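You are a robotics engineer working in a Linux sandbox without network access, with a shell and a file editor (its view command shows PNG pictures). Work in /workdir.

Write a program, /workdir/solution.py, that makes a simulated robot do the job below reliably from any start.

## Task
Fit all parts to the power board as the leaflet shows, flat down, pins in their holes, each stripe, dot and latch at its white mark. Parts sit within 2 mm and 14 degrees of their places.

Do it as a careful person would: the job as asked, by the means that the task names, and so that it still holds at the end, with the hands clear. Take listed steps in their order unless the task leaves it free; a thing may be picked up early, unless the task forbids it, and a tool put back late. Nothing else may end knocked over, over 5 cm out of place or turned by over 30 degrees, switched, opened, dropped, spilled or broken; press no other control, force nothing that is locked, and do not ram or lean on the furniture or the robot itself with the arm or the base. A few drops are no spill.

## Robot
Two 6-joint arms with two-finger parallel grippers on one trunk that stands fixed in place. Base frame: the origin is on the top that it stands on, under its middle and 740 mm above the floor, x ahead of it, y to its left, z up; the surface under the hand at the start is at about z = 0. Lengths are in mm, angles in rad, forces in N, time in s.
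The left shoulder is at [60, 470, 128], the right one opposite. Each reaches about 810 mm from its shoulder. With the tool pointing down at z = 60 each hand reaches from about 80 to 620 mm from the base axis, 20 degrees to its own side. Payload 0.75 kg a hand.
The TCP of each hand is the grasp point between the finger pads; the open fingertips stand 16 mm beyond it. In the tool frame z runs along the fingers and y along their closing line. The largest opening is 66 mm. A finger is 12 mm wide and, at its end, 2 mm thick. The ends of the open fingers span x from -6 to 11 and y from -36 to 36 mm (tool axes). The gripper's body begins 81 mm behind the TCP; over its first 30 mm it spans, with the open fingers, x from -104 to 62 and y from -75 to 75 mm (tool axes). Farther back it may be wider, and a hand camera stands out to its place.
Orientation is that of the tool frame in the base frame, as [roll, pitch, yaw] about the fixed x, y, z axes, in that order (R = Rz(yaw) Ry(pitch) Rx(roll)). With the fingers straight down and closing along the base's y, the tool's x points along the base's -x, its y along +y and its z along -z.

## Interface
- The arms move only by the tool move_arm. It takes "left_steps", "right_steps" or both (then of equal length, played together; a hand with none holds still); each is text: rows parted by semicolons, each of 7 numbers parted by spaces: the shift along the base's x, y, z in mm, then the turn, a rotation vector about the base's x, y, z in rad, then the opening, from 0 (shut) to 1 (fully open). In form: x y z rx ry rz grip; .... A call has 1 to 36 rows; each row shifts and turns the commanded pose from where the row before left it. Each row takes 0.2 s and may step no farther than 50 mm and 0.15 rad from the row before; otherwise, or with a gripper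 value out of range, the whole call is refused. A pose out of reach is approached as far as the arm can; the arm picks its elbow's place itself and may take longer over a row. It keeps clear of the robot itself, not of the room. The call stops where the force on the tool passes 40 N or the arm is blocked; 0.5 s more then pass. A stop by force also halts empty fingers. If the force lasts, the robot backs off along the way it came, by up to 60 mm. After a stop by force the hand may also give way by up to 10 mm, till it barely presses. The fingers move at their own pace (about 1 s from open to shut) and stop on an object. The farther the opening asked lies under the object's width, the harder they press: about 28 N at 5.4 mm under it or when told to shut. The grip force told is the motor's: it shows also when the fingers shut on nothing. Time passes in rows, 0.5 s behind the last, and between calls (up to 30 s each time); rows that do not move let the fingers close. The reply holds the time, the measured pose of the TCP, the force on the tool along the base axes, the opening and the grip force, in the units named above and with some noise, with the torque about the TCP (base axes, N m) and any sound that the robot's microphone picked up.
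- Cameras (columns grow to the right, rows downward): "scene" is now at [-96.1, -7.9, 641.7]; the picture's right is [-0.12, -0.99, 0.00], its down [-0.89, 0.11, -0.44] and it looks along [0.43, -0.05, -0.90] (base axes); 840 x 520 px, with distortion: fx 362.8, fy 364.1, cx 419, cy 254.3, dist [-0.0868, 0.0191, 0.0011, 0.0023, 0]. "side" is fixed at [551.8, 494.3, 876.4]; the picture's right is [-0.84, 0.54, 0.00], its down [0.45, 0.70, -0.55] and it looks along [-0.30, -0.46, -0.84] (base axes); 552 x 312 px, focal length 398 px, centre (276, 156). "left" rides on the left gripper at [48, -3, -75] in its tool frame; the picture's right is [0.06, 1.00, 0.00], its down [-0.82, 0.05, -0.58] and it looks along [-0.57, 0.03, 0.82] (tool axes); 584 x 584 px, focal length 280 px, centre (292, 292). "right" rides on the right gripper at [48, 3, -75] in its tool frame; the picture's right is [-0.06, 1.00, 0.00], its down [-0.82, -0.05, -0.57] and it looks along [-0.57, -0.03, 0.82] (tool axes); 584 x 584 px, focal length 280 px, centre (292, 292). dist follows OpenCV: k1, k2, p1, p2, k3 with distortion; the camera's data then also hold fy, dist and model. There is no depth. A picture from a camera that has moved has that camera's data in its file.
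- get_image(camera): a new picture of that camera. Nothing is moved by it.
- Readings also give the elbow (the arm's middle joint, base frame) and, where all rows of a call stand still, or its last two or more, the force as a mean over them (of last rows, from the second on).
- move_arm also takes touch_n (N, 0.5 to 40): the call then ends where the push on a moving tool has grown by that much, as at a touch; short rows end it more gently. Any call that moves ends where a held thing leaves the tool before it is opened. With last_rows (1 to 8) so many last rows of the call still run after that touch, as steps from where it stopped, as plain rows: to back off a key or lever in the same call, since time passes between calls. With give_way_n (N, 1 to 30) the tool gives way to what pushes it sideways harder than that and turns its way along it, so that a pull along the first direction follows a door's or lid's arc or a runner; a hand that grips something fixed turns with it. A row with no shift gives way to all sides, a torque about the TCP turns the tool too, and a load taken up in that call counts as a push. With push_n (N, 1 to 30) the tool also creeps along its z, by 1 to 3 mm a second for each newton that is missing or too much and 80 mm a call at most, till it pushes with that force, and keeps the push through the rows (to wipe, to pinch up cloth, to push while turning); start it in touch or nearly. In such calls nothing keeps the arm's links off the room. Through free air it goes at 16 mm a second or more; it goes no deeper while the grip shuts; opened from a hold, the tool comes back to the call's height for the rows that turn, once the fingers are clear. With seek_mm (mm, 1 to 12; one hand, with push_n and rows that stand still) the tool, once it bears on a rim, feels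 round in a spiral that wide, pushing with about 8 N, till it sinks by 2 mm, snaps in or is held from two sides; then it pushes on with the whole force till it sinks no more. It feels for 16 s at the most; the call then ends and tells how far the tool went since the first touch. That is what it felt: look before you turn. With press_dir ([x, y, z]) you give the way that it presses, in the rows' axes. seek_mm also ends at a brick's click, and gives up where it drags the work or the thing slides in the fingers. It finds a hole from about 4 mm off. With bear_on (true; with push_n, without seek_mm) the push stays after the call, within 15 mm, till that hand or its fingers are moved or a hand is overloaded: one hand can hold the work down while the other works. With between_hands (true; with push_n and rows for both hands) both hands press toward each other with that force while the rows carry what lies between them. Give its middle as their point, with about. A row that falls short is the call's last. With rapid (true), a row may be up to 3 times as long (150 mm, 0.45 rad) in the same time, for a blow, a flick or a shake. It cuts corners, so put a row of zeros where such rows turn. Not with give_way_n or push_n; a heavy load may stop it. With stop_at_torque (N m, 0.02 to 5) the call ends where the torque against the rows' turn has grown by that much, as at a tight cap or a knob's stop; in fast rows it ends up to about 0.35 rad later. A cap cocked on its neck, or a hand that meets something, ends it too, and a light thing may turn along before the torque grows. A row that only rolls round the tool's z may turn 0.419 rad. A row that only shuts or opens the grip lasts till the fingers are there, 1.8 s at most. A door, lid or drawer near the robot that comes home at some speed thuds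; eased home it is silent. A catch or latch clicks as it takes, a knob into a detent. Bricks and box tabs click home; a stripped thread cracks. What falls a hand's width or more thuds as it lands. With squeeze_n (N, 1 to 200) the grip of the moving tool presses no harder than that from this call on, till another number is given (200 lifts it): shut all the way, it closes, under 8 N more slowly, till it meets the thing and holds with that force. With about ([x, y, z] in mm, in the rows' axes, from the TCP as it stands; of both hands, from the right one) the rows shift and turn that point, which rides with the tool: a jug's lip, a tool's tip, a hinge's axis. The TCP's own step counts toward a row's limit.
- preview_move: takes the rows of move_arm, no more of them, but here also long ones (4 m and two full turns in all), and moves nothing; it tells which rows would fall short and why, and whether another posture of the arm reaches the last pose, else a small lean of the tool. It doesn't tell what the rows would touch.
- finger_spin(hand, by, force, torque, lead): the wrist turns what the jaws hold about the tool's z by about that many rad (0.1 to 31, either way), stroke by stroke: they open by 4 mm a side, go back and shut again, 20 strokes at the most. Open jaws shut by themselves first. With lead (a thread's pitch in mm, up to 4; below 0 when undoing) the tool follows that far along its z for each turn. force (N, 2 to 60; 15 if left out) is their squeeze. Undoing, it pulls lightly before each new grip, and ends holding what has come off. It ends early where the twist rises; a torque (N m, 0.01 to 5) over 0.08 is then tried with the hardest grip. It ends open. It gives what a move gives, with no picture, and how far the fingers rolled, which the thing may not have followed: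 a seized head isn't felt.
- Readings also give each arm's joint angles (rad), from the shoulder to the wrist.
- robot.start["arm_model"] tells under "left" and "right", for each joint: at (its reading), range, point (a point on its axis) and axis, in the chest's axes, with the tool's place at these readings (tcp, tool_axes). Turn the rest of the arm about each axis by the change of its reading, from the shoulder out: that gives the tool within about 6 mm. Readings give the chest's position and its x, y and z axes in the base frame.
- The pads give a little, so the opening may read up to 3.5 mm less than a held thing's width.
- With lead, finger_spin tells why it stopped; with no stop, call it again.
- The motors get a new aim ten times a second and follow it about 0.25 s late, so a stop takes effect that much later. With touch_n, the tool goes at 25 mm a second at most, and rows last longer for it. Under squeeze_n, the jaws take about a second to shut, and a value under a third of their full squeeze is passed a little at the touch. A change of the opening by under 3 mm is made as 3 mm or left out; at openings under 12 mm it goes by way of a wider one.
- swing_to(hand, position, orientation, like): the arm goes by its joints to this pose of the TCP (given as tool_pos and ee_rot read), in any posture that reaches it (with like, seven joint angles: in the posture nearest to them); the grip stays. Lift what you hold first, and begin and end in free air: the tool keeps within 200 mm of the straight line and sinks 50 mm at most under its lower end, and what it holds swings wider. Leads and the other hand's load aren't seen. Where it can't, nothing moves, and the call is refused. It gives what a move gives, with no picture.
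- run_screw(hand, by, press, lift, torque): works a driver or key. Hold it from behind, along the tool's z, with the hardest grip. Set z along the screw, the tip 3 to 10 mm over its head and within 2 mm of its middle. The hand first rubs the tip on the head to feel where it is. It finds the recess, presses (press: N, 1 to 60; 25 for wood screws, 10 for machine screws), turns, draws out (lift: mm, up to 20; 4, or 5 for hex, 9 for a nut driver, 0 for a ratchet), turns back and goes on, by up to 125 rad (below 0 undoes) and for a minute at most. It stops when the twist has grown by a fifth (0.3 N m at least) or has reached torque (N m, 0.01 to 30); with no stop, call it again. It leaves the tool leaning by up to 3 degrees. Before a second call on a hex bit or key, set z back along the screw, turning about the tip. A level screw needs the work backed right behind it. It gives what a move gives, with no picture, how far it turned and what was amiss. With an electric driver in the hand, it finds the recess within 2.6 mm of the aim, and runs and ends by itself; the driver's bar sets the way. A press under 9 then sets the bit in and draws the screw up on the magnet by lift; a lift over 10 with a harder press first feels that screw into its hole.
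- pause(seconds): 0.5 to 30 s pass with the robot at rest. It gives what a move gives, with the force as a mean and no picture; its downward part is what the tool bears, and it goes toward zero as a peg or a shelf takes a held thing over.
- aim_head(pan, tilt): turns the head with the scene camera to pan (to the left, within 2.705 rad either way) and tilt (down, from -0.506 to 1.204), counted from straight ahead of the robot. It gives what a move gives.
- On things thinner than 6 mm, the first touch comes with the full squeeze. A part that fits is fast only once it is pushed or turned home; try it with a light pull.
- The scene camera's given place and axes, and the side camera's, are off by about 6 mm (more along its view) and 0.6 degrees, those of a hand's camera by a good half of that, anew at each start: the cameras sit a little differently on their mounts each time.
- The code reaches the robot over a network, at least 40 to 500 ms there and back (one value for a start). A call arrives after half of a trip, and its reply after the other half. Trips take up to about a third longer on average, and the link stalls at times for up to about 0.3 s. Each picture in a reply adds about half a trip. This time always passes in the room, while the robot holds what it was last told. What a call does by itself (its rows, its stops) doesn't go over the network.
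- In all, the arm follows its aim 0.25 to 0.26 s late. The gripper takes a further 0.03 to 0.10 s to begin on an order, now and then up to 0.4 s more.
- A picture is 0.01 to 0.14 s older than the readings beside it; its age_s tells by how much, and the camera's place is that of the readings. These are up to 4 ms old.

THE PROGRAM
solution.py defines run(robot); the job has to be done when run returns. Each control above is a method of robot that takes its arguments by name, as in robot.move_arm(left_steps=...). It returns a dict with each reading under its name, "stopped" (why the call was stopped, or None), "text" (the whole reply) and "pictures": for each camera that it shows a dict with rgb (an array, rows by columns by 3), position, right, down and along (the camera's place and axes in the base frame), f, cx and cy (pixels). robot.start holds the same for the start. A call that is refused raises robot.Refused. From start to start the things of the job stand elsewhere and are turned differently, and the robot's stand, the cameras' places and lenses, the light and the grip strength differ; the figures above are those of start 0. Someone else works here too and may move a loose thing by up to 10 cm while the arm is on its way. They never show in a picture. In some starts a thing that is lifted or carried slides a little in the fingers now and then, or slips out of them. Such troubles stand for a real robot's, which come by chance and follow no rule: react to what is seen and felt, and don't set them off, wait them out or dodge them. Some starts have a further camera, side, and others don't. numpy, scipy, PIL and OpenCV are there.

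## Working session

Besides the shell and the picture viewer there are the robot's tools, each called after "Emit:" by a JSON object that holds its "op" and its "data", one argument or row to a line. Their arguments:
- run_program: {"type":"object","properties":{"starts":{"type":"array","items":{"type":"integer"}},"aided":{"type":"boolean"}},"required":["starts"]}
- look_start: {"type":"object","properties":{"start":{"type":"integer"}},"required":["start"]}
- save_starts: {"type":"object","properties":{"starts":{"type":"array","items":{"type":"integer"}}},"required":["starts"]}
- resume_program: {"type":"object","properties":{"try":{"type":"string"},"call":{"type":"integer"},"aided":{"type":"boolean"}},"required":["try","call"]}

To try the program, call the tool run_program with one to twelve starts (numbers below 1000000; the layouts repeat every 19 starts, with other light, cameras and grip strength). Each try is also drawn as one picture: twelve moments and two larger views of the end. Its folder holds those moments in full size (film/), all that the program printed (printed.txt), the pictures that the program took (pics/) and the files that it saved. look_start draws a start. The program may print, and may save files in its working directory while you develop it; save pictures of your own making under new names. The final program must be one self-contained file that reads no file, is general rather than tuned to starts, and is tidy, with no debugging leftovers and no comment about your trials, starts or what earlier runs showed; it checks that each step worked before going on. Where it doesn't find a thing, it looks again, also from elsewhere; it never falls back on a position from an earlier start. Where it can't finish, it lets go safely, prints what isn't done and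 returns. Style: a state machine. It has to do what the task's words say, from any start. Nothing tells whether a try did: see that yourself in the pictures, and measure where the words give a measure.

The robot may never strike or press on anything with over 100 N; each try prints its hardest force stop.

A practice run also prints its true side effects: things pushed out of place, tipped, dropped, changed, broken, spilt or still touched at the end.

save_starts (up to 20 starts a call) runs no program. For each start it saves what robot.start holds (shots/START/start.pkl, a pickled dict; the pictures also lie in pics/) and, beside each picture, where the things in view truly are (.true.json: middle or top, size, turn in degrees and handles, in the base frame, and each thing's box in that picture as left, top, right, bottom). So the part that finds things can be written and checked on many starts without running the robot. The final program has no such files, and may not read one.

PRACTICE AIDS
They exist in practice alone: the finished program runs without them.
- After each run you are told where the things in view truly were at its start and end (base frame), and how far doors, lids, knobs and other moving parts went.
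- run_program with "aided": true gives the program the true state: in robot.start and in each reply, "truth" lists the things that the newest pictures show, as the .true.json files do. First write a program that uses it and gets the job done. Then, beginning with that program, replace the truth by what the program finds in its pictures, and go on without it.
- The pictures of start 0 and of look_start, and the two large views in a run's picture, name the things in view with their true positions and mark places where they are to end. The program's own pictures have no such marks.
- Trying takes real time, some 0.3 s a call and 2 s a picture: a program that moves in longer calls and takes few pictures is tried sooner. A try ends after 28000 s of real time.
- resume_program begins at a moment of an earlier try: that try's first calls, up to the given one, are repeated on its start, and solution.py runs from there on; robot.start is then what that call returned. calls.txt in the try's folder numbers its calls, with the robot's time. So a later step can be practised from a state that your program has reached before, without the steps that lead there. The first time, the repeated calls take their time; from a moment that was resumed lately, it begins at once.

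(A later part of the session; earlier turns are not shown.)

```bash
cd /workdir && ls -R runs | head -30; python3 -c "
import cv2, numpy as np, pickle, os
ims=[]
for s in [8,17,12,13]:
    st=pickle.load(open(f'shots/{s}/start.pkl','rb'))
    im=st['pictures']['scene']['rgb'][:,:,::-1].copy()
    cv2.putText(im,str(s),(5,30),0,1,(0,255,255),2)
    ims.append(im)
cv2.imwrite(f'tmp/a.png',np.vstack([np.hstack(ims[:2]),np.hstack(ims[2:])]))
"
```

```text
runs:
002_start2

runs/002_start2:
pics

runs/002_start2/pics:
000_left.json
000_left.png
000_right.json
000_right.png
000_scene.json
000_scene.png
000_side.json
000_side.png
```

View /workdir/tmp/a.png

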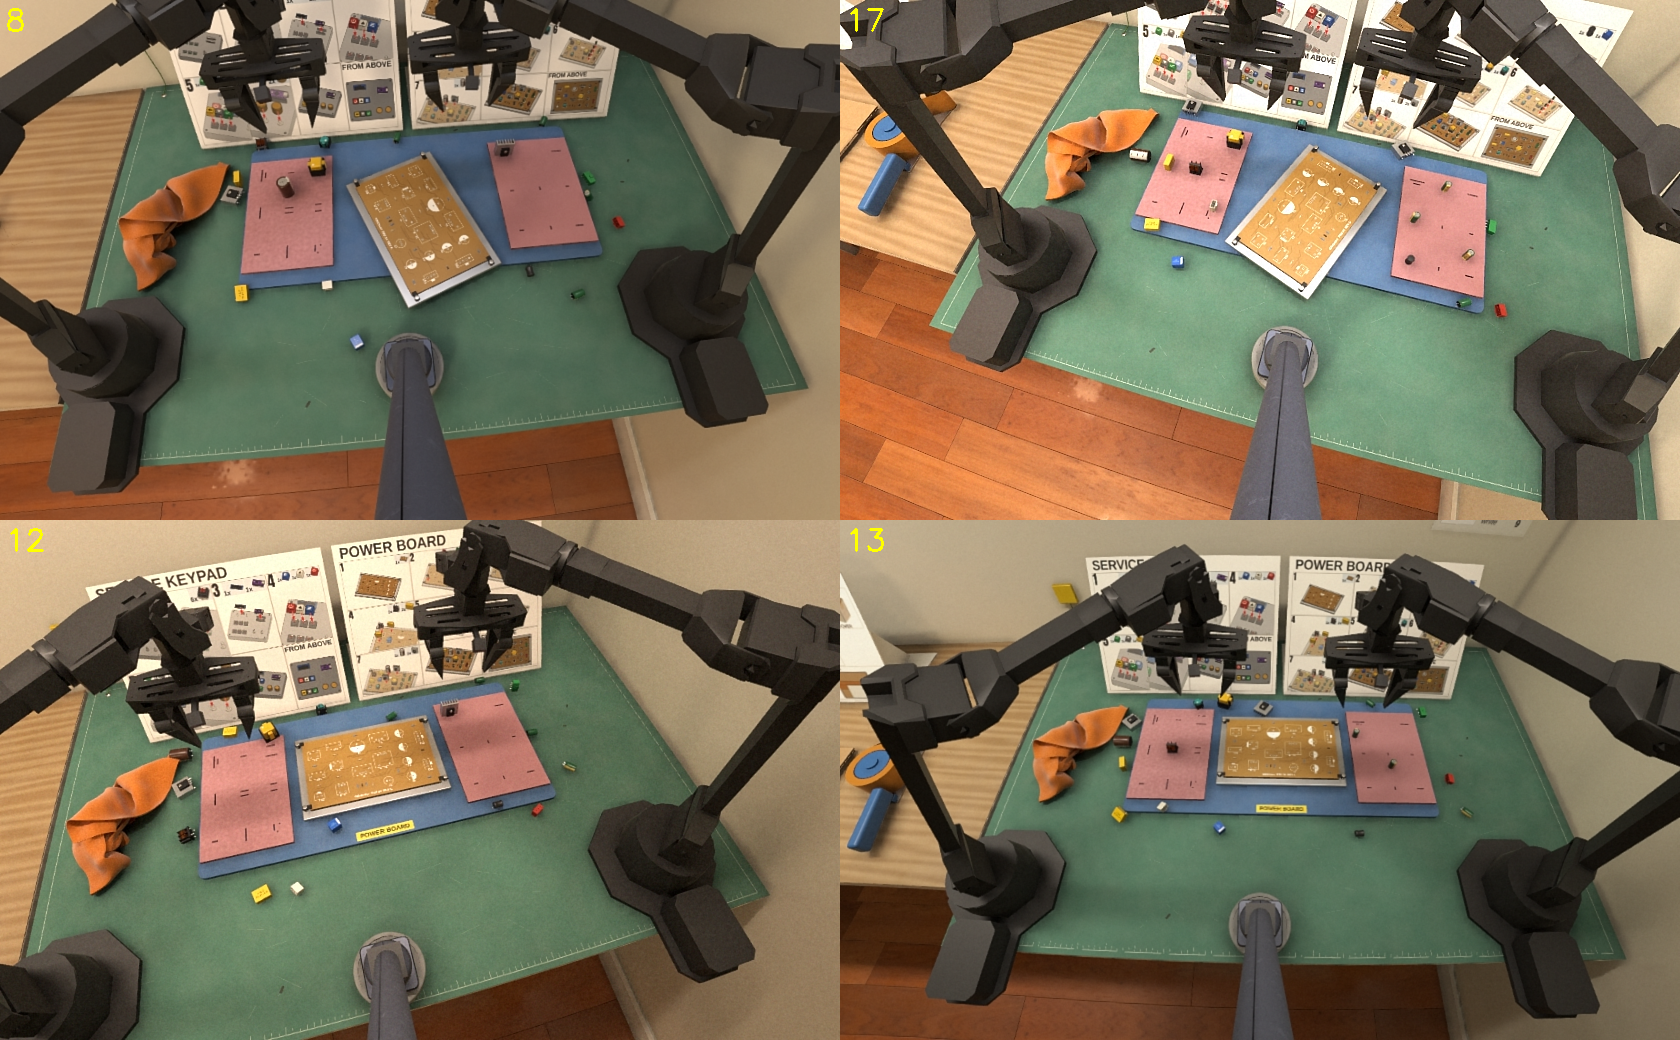

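```bash
cd /workdir && cat > solution.py <<'E'
import numpy as np, time, os
from scipy.spatial.transform import Rotation as Rot

def R_of(r): return Rot.from_euler('xyz', r).as_matrix()
DOWN = np.diag([-1., 1., -1.])

def run(robot):
    st = {'last': robot.start}
    cmd = {h: [np.array(robot.start[h+'_tool_pos'], float), R_of(robot.start[h+'_ee_rot'])] for h in ('left', 'right')}
    def go(h, p, R, g=1.0):
        p0, R0 = cmd[h]
        d = np.array(p, float) - p0
        rv = Rot.from_matrix(R @ R0.T).as_rotvec()
        n = int(max(np.linalg.norm(d)/30, np.linalg.norm(rv)/0.1, 1)) + 1
        row = ' '.join('%.4f' % v for v in [*(d/n), *(rv/n), g])
        t = time.time()
        r = robot.move_arm(**{h+'_steps': '; '.join([row]*n)})
        cmd[h] = [np.array(p, float), R]
        print('real', round(time.time()-t, 2), h, 'cmd', np.round(p, 1), 'got', r[h+'_tool_pos'], 'rot err', np.round(Rot.from_matrix(R_of(r[h+'_ee_rot']) @ R.T).as_rotvec(), 3), r['stopped'], list(r.get('pictures', {})), r['time_s'])
        return r
    def pic(c):
        t = time.time()
        r = robot.get_image(camera=c)
        print('pic real', round(time.time()-t, 2), list(r.keys()))
        return r
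    print(os.getcwd())
    Ry = lambda a: Rot.from_euler('y', a, degrees=True).as_matrix()
    r = go('left', [300, 300, 222], DOWN)
    print(r['text'])
    print({k: v for k, v in r.items() if k not in ('pictures', 'text')})
    r = pic('left'); print(r['text'])
    for z in (260, 180, 110):
        for y in (-90, -190, -290):
            go('right', [470 + (z-110)*0.25, y, z], Ry(-35) @ DOWN)
            pic('right')
    go('right', [330, -100, 200], DOWN)
    go('right', [370, 10, 140], Ry(25) @ DOWN)
    pic('right')
    for x in (260, 330):
        for y in (-60, 10, 80):
            go('right', [x+20, y, 70], Ry(20) @ DOWN)
            pic('right')
    go('right', [300, -200, 200], DOWN)
    pic('scene')
E
```

```text
(no output)
```

Emit:
{"op": "run_program", "data": {
  "starts": [0]
}}

```text
start 0: the program ran to its end; ended at 41 s after 37 calls; force stops 0; side effects: none; picture: runs/003_start0/film.png
truly, at the start (base frame, mm): power board middle [310.0, 10.0, 19.0], turned -90.0 degrees; mains connector middle [134.0, 234.0, 5.0], turned -56.0 degrees; output connector middle [430.0, -327.0, 6.0], turned 178.0 degrees; backlight connector middle [94.0, -184.0, 5.0], turned -18.0 degrees; relay middle [70.0, 115.0, 10.0], turned -26.0 degrees; drum choke middle [164.0, -52.0, 14.0], turned -81.0 degrees; film capacitor middle [164.0, 124.0, 14.0], turned -134.0 degrees; film capacitor middle [314.0, 336.0, 9.0], turned -1.0 degrees; line choke middle [305.0, 245.0, 23.0], turned -90.0 degrees; small transformer middle [305.0, 191.0, 21.0], turned 90.0 degrees; large transformer middle [441.0, 122.0, 23.0], turned 29.0 degrees; small capacitor middle [173.0, -351.0, 7.0], turned 9.0 degrees; small capacitor middle [471.0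, -191.0, 13.0], turned 84.0 degrees; small capacitor middle [447.0, -260.0, 15.0], turned 3.0 degrees; small capacitor middle [317.0, -327.0, 6.0], turned -163.0 degrees; heat sink middle [390.0, 301.0, 28.0], turned 0.0 degrees
truly, at the end (base frame, mm): power board middle [310.0, 10.0, 19.0], turned -90.0 degrees; mains connector middle [134.0, 234.0, 5.0], turned -56.0 degrees; output connector middle [430.0, -327.0, 6.0], turned 178.0 degrees; backlight connector middle [94.0, -184.0, 5.0], turned -18.0 degrees; relay middle [70.0, 115.0, 10.0], turned -26.0 degrees; drum choke middle [164.0, -52.0, 14.0], turned -81.0 degrees; film capacitor middle [164.0, 124.0, 14.0], turned -134.0 degrees; film capacitor middle [314.0, 336.0, 9.0], turned -1.0 degrees; line choke middle [305.0, 245.0, 23.0], turned -90.0 degrees; small transformer middle [305.0, 191.0, 21.0], turned 90.0 degrees; large transformer middle [441.0, 122.0, 23.0], turned 29.0 degrees; small capacitor middle [173.0, -351.0, 7.0], turned 9.0 degrees; small capacitor middle [471.0, -191.0, 13.0], turned 84.0 degrees; small capacitor middle [447.0, -260.0, 15.0], turned 3.0 degrees; small capacitor middle [317.0, -327.0, 6.0], turned -163.0 degrees; heat sink middle [390.0, 301.0, 28.0], turned 0.0 degrees
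0.   260. ] got [511.1, -288.1, 248.9] rot err [-0.011  0.03   0.011] None [] 8.3
pic real 0.9 ['stopped', 'text', 'taken', 'pictures']
real 2.45 right cmd [487.5 -90.  180. ] got [484.9, -94.7, 180.8] rot err [0.003 0.007 0.013] None [] 11.0
pic real 1.03 ['stopped', 'text', 'taken', 'pictures']
real 1.81 right cmd [ 487.5 -190.   180. ] got [486.2, -189.4, 166.9] rot err [-0.017  0.026  0.008] None [] 12.9
pic real 1.47 ['stopped', 'text', 'taken', 'pictures']
real 1.48 right cmd [ 487.5 -290.   180. ] got [487.4, -289.8, 171.8] rot err [-0.007  0.028  0.01 ] None [] 14.8
pic real 1.07 ['stopped', 'text', 'taken', 'pictures']
real 1.7 right cmd [470. -90. 110.] got [467.0, -95.8, 110.3] rot err [0.001 0.007 0.012] None [] 17.5
pic real 0.95 ['stopped', 'text', 'taken', 'pictures']
real 1.32 right cmd [ 470. -190.  110.] got [466.7, -189.6, 97.1] rot err [-0.015  0.026  0.006] None [] 19.3
pic real 1.42 ['stopped', 'text', 'taken', 'pictures']
real 1.33 right cmd [ 470. -290.  110.] got [468.1, -290.2, 101.0] rot err [-0.009  0.027  0.01 ] None [] 21.2
pic real 0.99 ['stopped', 'text', 'taken', 'pictures']
real 2.19 right cmd [ 330 -100  200] got [329.6, -105.1, 201.6] rot err [ 0.006 -0.009  0.   ] None [] 24.1
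real 1.53 right cmd [370  10 140] got [353.5, -29.4, 160.7] rot err [ 0.    -0.15  -0.005] None [] 25.8
pic real 1.71 ['stopped', 'text', 'taken', 'pictures']
real 1.65 right cmd [280 -60  70] got [267.4, -99.2, 82.2] rot err [-0.017 -0.131 -0.001] None [] 28.1
pic real 1.18 ['stopped', 'text', 'taken', 'pictures']
real 1.6 right cmd [280  10  70] got [265.2, -33.4, 91.0] rot err [ 0.001 -0.15  -0.001] None [] 29.8
pic real 1.12 ['stopped', 'text', 'taken', 'pictures']
real 1.42 right cmd [280  80  70] got [265.5, 36.0, 89.6] rot err [ 0.003 -0.15  -0.003] None [] 31.4
pic real 1.77 ['stopped', 'text', 'taken', 'pictures']
real 1.86 right cmd [350 -60  70] got [332.6, -99.8, 76.8] rot err [-0.018 -0.122 -0.002] None [] 33.7
pic real 0.98 ['stopped', 'text', 'taken', 'pictures']
real 1.15 right cmd [350  10  70] got [334.9, -34.1, 90.5] rot err [ 0.004 -0.148 -0.003] None [] 35.4
pic real 1.03 ['stopped', 'text', 'taken', 'pictures']
real 1.11 right cmd [350  80  70] got [336.2, 23.7, 92.9] rot err [ 0.012 -0.153 -0.007] None [] 37.2
pic real 1.61 ['stopped', 'text', 'taken', 'pictures']
real 2.62 right cmd [ 300 -200  200] got [285.6, -251.2, 218.3] rot err [ 0.001 -0.131  0.007] None [] 40.7
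pic real 1.49 ['stopped', 'text', 'taken', 'pictures']
```

```bash
cd /workdir/runs/003_start0 && ls . pics film && head -c 3500 printed.txt; head -12 calls.txt | cut -c1-250
```

```text
.:
calls.txt
film
film.png
pics
printed.txt
solution.py

film:
00_0s.png
01_6s.png
02_6s.png
03_13s.png
04_19s.png
05_26s.png
06_26s.png
07_31s.png
08_37s.png
09_41s.png
10_41s.png
11_41s.png

pics:
000_left.json
000_left.png
000_right.json
000_right.png
000_scene.json
000_scene.png
000_side.json
000_side.png
002_left.json
002_left.png
004_right.json
004_right.png
007_right.json
007_right.png
009_right.json
009_right.png
011_right.json
011_right.png
014_right.json
014_right.png
016_right.json
016_right.png
018_right.json
018_right.png
021_right.json
021_right.png
023_right.json
023_right.png
027_right.json
027_right.png
029_right.json
029_right.png
031_right.json
031_right.png
034_right.json
034_right.png
036_right.json
036_right.png
038_right.json
038_right.png
041_right.json
041_right.png
043_scene.json
043_scene.png
/workdir/runs/003_start0
real 1.65 left cmd [300 300 222] got [300.9, 298.1, 222.1] rot err [ 0.007  0.014 -0.   ] None [] 1.9
time_s: 1.9
left_tool_pos: [300.9, 298.1, 222.1]
left_ee_rot: [3.135, -0.014, -3.142]
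left_wrist_force: [6.9, -4.4, 3.2]
left_torque: [0.14, 0.16, 0.02]
left_opening: 66.0
left_grip_force: 0.0
left_joint angles: [0.618, -0.197, 0.0, 1.808, 0.003, 1.546, 0.616]
left_elbow: [59.9, 470.0, 433.9]
right_tool_pos: [272.1, -99.6, 271.9]
right_ee_rot: [-3.133, -0.005, -3.14]
right_wrist_force: [0.8, -0.8, -0.2]
right_torque: [0.09, -0.04, 0.0]
right_opening: 66.0
right_grip_force: 0.2
right_joint angles: [1.051, 0.271, 0.0, 1.063, 0.002, 1.82, 1.047]
right_elbow: [128.2, -351.1, 401.0]
left joints allow a turn about the tool's z of: [3.665, -2.443]
chest position: [-0.1, -0.0, 128.0]
chest axes: [[1.0, 0.0, 0.0], [0.0, 1.0, 0.0], [0.0, 0.0, 1.0]]
head pan, tilt: [-0.122, 1.119]
{'stopped': None, 'time_s': 1.9, 'left_tool_pos': [300.9, 298.1, 222.1], 'left_ee_rot': [3.135, -0.014, -3.142], 'left_wrist_force': [6.9, -4.4, 3.2], 'left_torque': [0.14, 0.16, 0.02], 'left_opening': 66.0, 'left_grip_force': 0.0, 'left_joint angles': [0.618, -0.197, 0.0, 1.808, 0.003, 1.546, 0.616], 'left_elbow': [59.9, 470.0, 433.9], 'right_tool_pos': [272.1, -99.6, 271.9], 'right_ee_rot': [-3.133, -0.005, -3.14], 'right_wrist_force': [0.8, -0.8, -0.2], 'right_torque': [0.09, -0.04, 0.0], 'right_opening': 66.0, 'right_grip_force': 0.2, 'right_joint angles': [1.051, 0.271, 0.0, 1.063, 0.002, 1.82, 1.047], 'right_elbow': [128.2, -351.1, 401.0], "left joints allow a turn about the tool's z of": [3.665, -2.443], 'chest position': [-0.1, -0.0, 128.0], 'chest axes': [[1.0, 0.0, 0.0], [0.0, 1.0, 0.0], [0.0, 0.0, 1.0]], 'head pan, tilt': [-0.122, 1.119]}
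pic real 1.15 ['stopped', 'text', 'taken', 'pictures']
taken
real 2.31 right cmd [507.5 -90.  260. ] got [502.7, -91.8, 258.9] rot err [-0.001  0.014  0.013] None [] 4.5
pic real 1.19 ['stopped', 'text', 'taken', 'pictures']
real 1.32 right cmd [ 507.5 -190.   260. ] got [510.7, -186.5, 245.4] rot err [-0.019  0.028  0.01 ] None [] 6.4
pic real 1.45 ['stopped', 'text', 'taken', 'pictures']
real 1.34 right cmd [ 507.5 -290.   260. ] got [511.1, -288.1, 248.9] rot err [-0.011  0.03   0.011] None [] 8.3
pic real 0.9 ['stopped', 'text', 'taken', 'pictures']
real 2.45 right cmd [487.5 -90.  180. ] got [484.9, -94.7, 180.8] rot err [0.003 0.007 0.013] None [] 11.0
pic real 1.03 ['stopped', 'text', 'taken', 'pictures']
real 1.81 right cmd [ 487.5 -190.   180. ] got [486.2, -189.4, 166.9] rot err [-0.017  0.026  0.008] None [] 12.9
pic real 1.47 ['stopped', 'text', 'taken', 'pictures']
real 1.48 right cmd [ 487.5 -290.   180. ] got [487.4, -289.8, 171.8] rot err [-0.007  0.028  0.01 ] None [] 14.8
pic real 1.07 ['stopped', 'text', 'taken', 'pictures']
real 1.7 right cmd [470. -90. 110.] got [467.0, -95.8, 110.3] rot err [0.001 0.007 0.012] None [] 17.5
pic real 0.95 ['stopped', 'text', 'taken', 'pictures']
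real 1.32 right cmd [ 470. -190.  110.] got [466.7, -189.6, 97.1] rot err [-0.015  0.026  0.006] None [] 19.3
pic real 1.42 ['stopped', 'text', 'taken', 'pictures']
real 1.33 right cmd [ 470. -290.  110.] got [468.1, -290.2, 101.0] rot err [-0.009  0.027  0.01 ] None [] 21.2
pic real 0.99 ['stopped', 'text', 'taken', 'pictures']
real 2.19 right cmd [ 330 -100  200] got [329.6, -105.1, 201.6] rot err [ 0.006 -0.009  0.   ] None [] 24.1
real 1.53 right cmd [370  10 140] got [353.5, -29.4, 160.7] rot err [ 0. 1 1.9 s move_arm
2 2.1 s get_image
3 4.5 s move_arm
4 4.8 s get_image
5 6.4 s move_arm
6 6.7 s get_image
7 8.3 s move_arm
8 8.6 s get_image
9 11.0 s move_arm
10 11.2 s get_image
11 12.9 s move_arm
12 13.1 s get_image
```

```bash
cd /workdir && cat > tmp/mont.py <<'E'
import sys,cv2,numpy as np
def mont(files,out,cols=3,rot=True,scale=1.0,crop=None):
    ims=[]
    for f in files:
        im=cv2.imread(f) if isinstance(f,str) else f
        if crop: im=im[crop[1]:crop[3],crop[0]:crop[2]]
        if rot: im=im[::-1,::-1]
        im=cv2.resize(im,None,fx=scale,fy=scale,interpolation=cv2.INTER_CUBIC)
        if isinstance(f,str): cv2.putText(im,f.split('/')[-1][:-4],(3,14),0,0.45,(0,255,255),1)
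        ims.append(im)
    h=max(i.shape[0] for i in ims); w=max(i.shape[1] for i in ims)
    ims=[cv2.copyMakeBorder(i,0,h-i.shape[0],0,w-i.shape[1],0) for i in ims]
    while len(ims)%cols: ims.append(np.zeros_like(ims[0]))
    cv2.imwrite(out,np.vstack([np.hstack(ims[i:i+cols]) for i in range(0,len(ims),cols)]))
if __name__=='__main__':
    import argparse
    a=argparse.ArgumentParser(); a.add_argument('files',nargs='+'); a.add_argument('-o',default='/workdir/tmp/a.png'); a.add_argument('-c',type=int,default=3); a.add_argument('-n',action='store_true'); a.add_argument('-s',type=float,default=1); a.add_argument('--crop',default=None)
    a=a.parse_args(); mont(a.files,a.o,a.c,not a.n,a.s,[int(v) for v in a.crop.split(',')] if a.crop else None)
E
P=runs/003_start0/pics; python3 tmp/mont.py $P/0{04,07,09,11,14,16,18,21,23}_right.png
```

```text
(no output)
```

View /workdir/tmp/a.png

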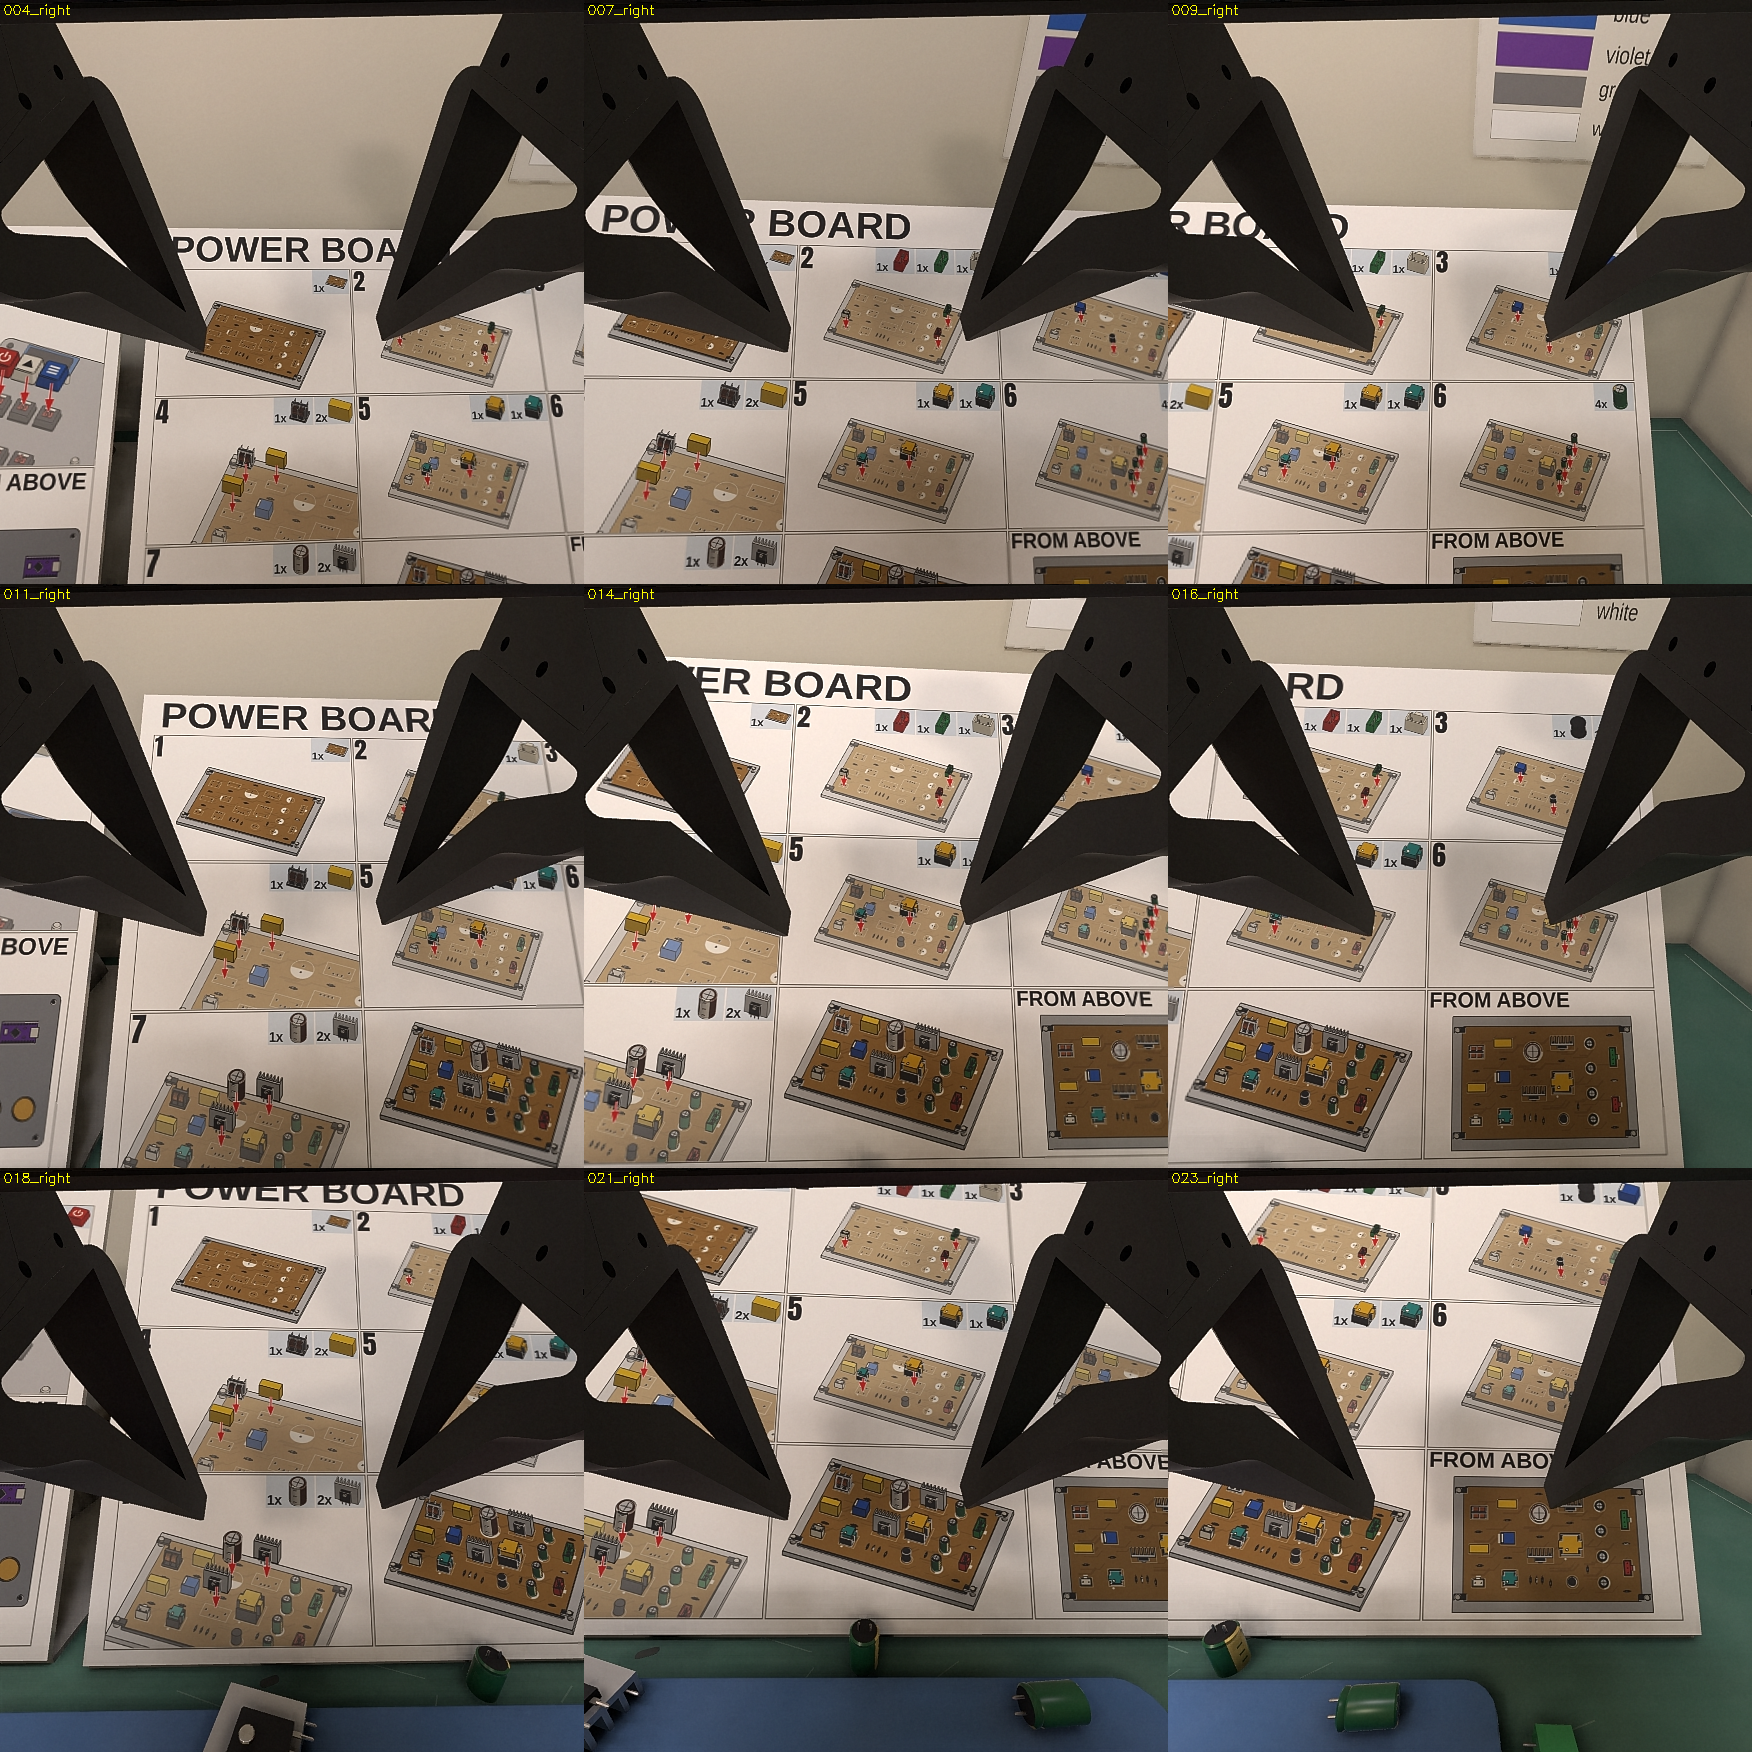

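```bash
cd /workdir && P=runs/003_start0/pics; python3 tmp/mont.py $P/0{27,29,31,34,36,38}_right.png; python3 tmp/mont.py $P/023_right.png --crop 80,110,320,300 -s 4 -c 1 -o tmp/b.png
```

```text
(no output)
```

View /workdir/tmp/a.png

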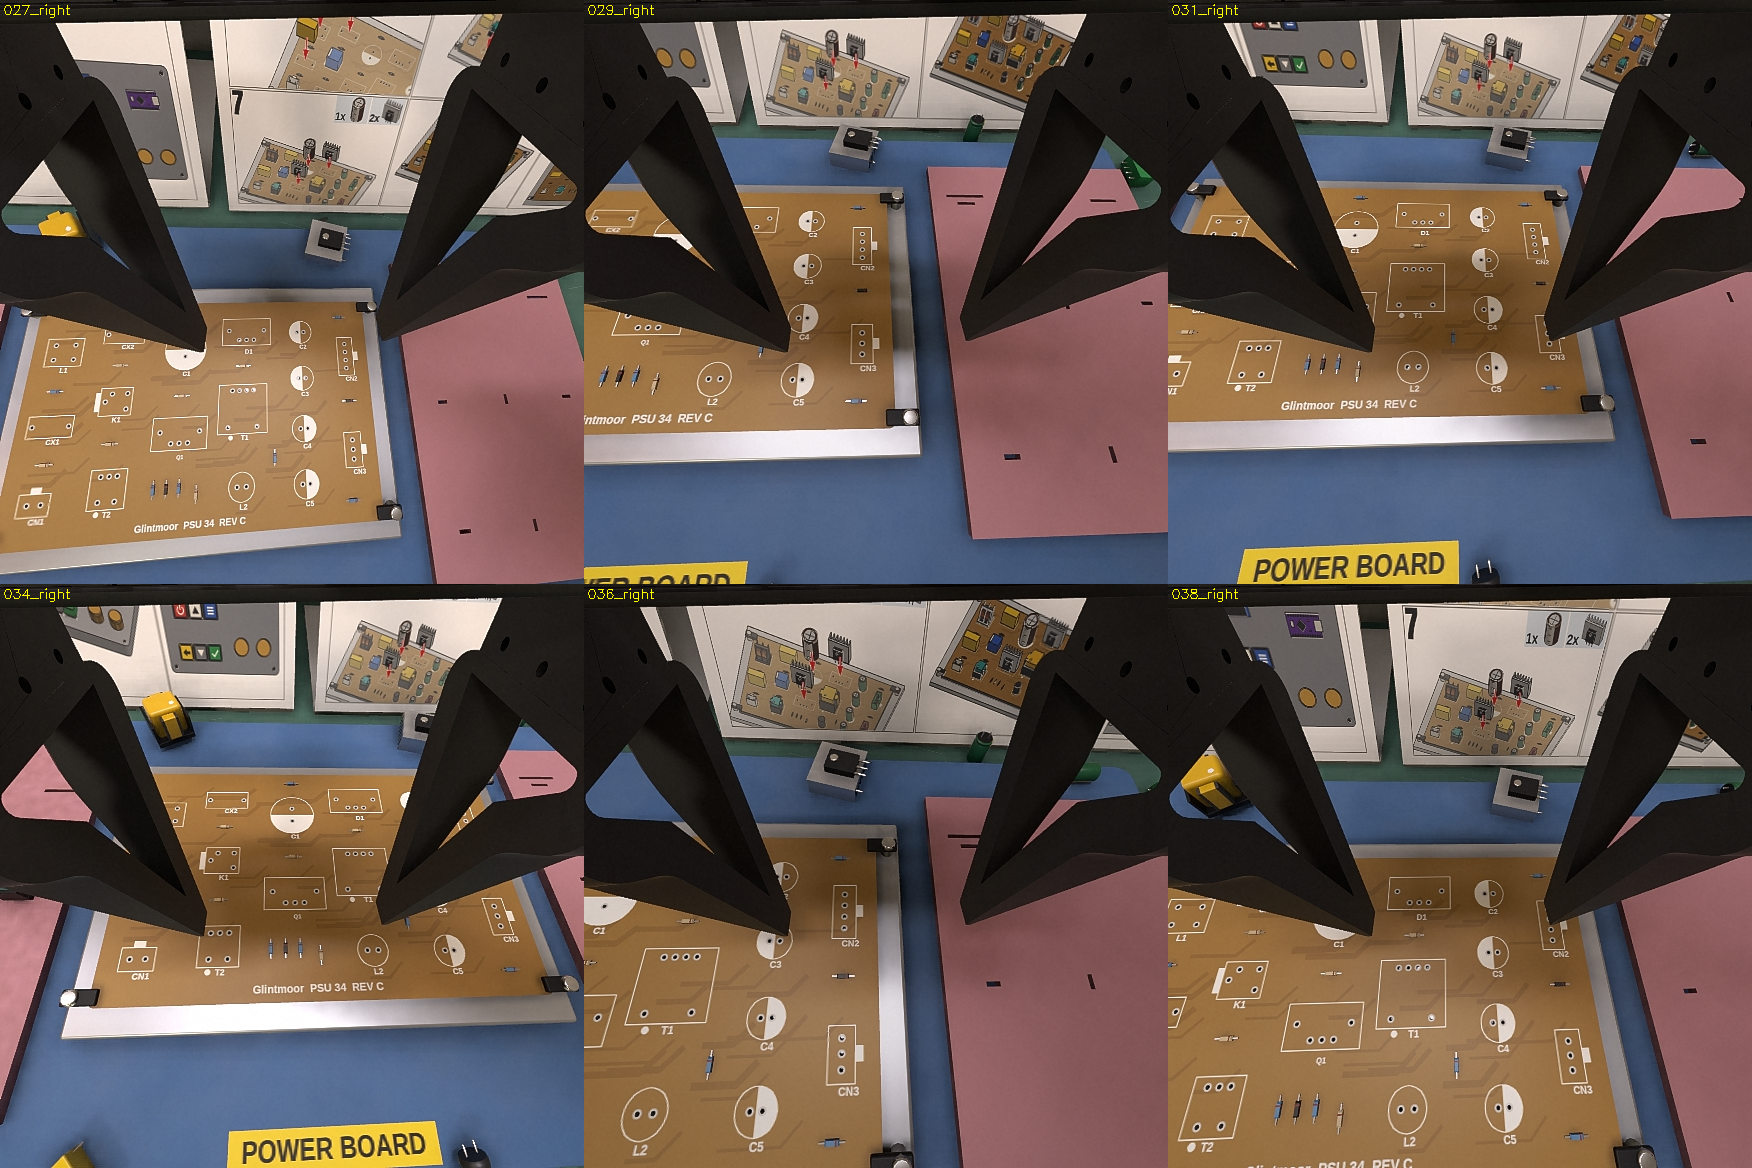

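View /workdir/tmp/b.png

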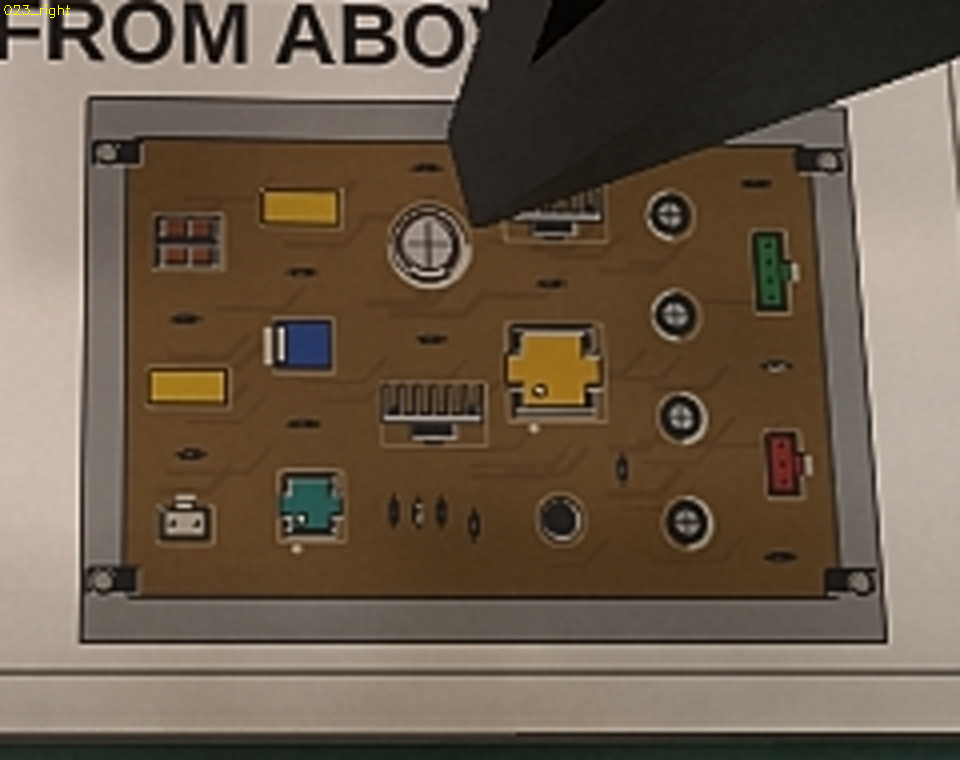

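```bash
cd /workdir
cat > tmp/rect.py <<'E'
import cv2,numpy as np,pickle,json
out=[]
for s in range(19):
    st=pickle.load(open(f'shots/{s}/start.pkl','rb'))
    t=[t for t in json.load(open(f'shots/{s}/pics/000_scene.true.json'))['things'] if t['name']=='power board'][0]
    a=np.radians(t['yaw']); c=np.array(t['centre'][:2])
    u,v=np.meshgrid(np.arange(-150,150,0.75),np.arange(100,-100,-0.75))
    P=np.stack([c[0]+u*np.cos(a)-v*np.sin(a),c[1]+u*np.sin(a)+v*np.cos(a),22+0*u],-1)
    p=st['pictures']['scene']
    R=np.array([p['right'],p['down'],p['along']])
    q=(P-p['position'])@R.T
    K=np.array([[p['f'],0,p['cx']],[0,p['fy'],p['cy']],[0,0,1]])
    uv=cv2.projectPoints(q.reshape(-1,3),np.zeros(3),np.zeros(3),K,p['dist'])[0].reshape(*u.shape,2).astype(np.float32)
    im=cv2.remap(p['rgb'][:,:,::-1],uv,None,cv2.INTER_CUBIC)
    cv2.putText(im,str(s),(5,20),0,.7,(0,255,255),2)
    out.append(im)
out.append(out[0]*0)
cv2.imwrite('tmp/a.png',np.vstack([np.hstack(out[i:i+4]) for i in range(0,20,4)]))
E
python3 tmp/rect.py; python3 tmp/mont.py runs/003_start0/film/0{1,3,6}*.png runs/003_start0/film/11*.png -n -c 2 -o tmp/b.png; grep -n "short\|reach" runs/003_start0/printed.txt | head
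```

```text
(no output)
```

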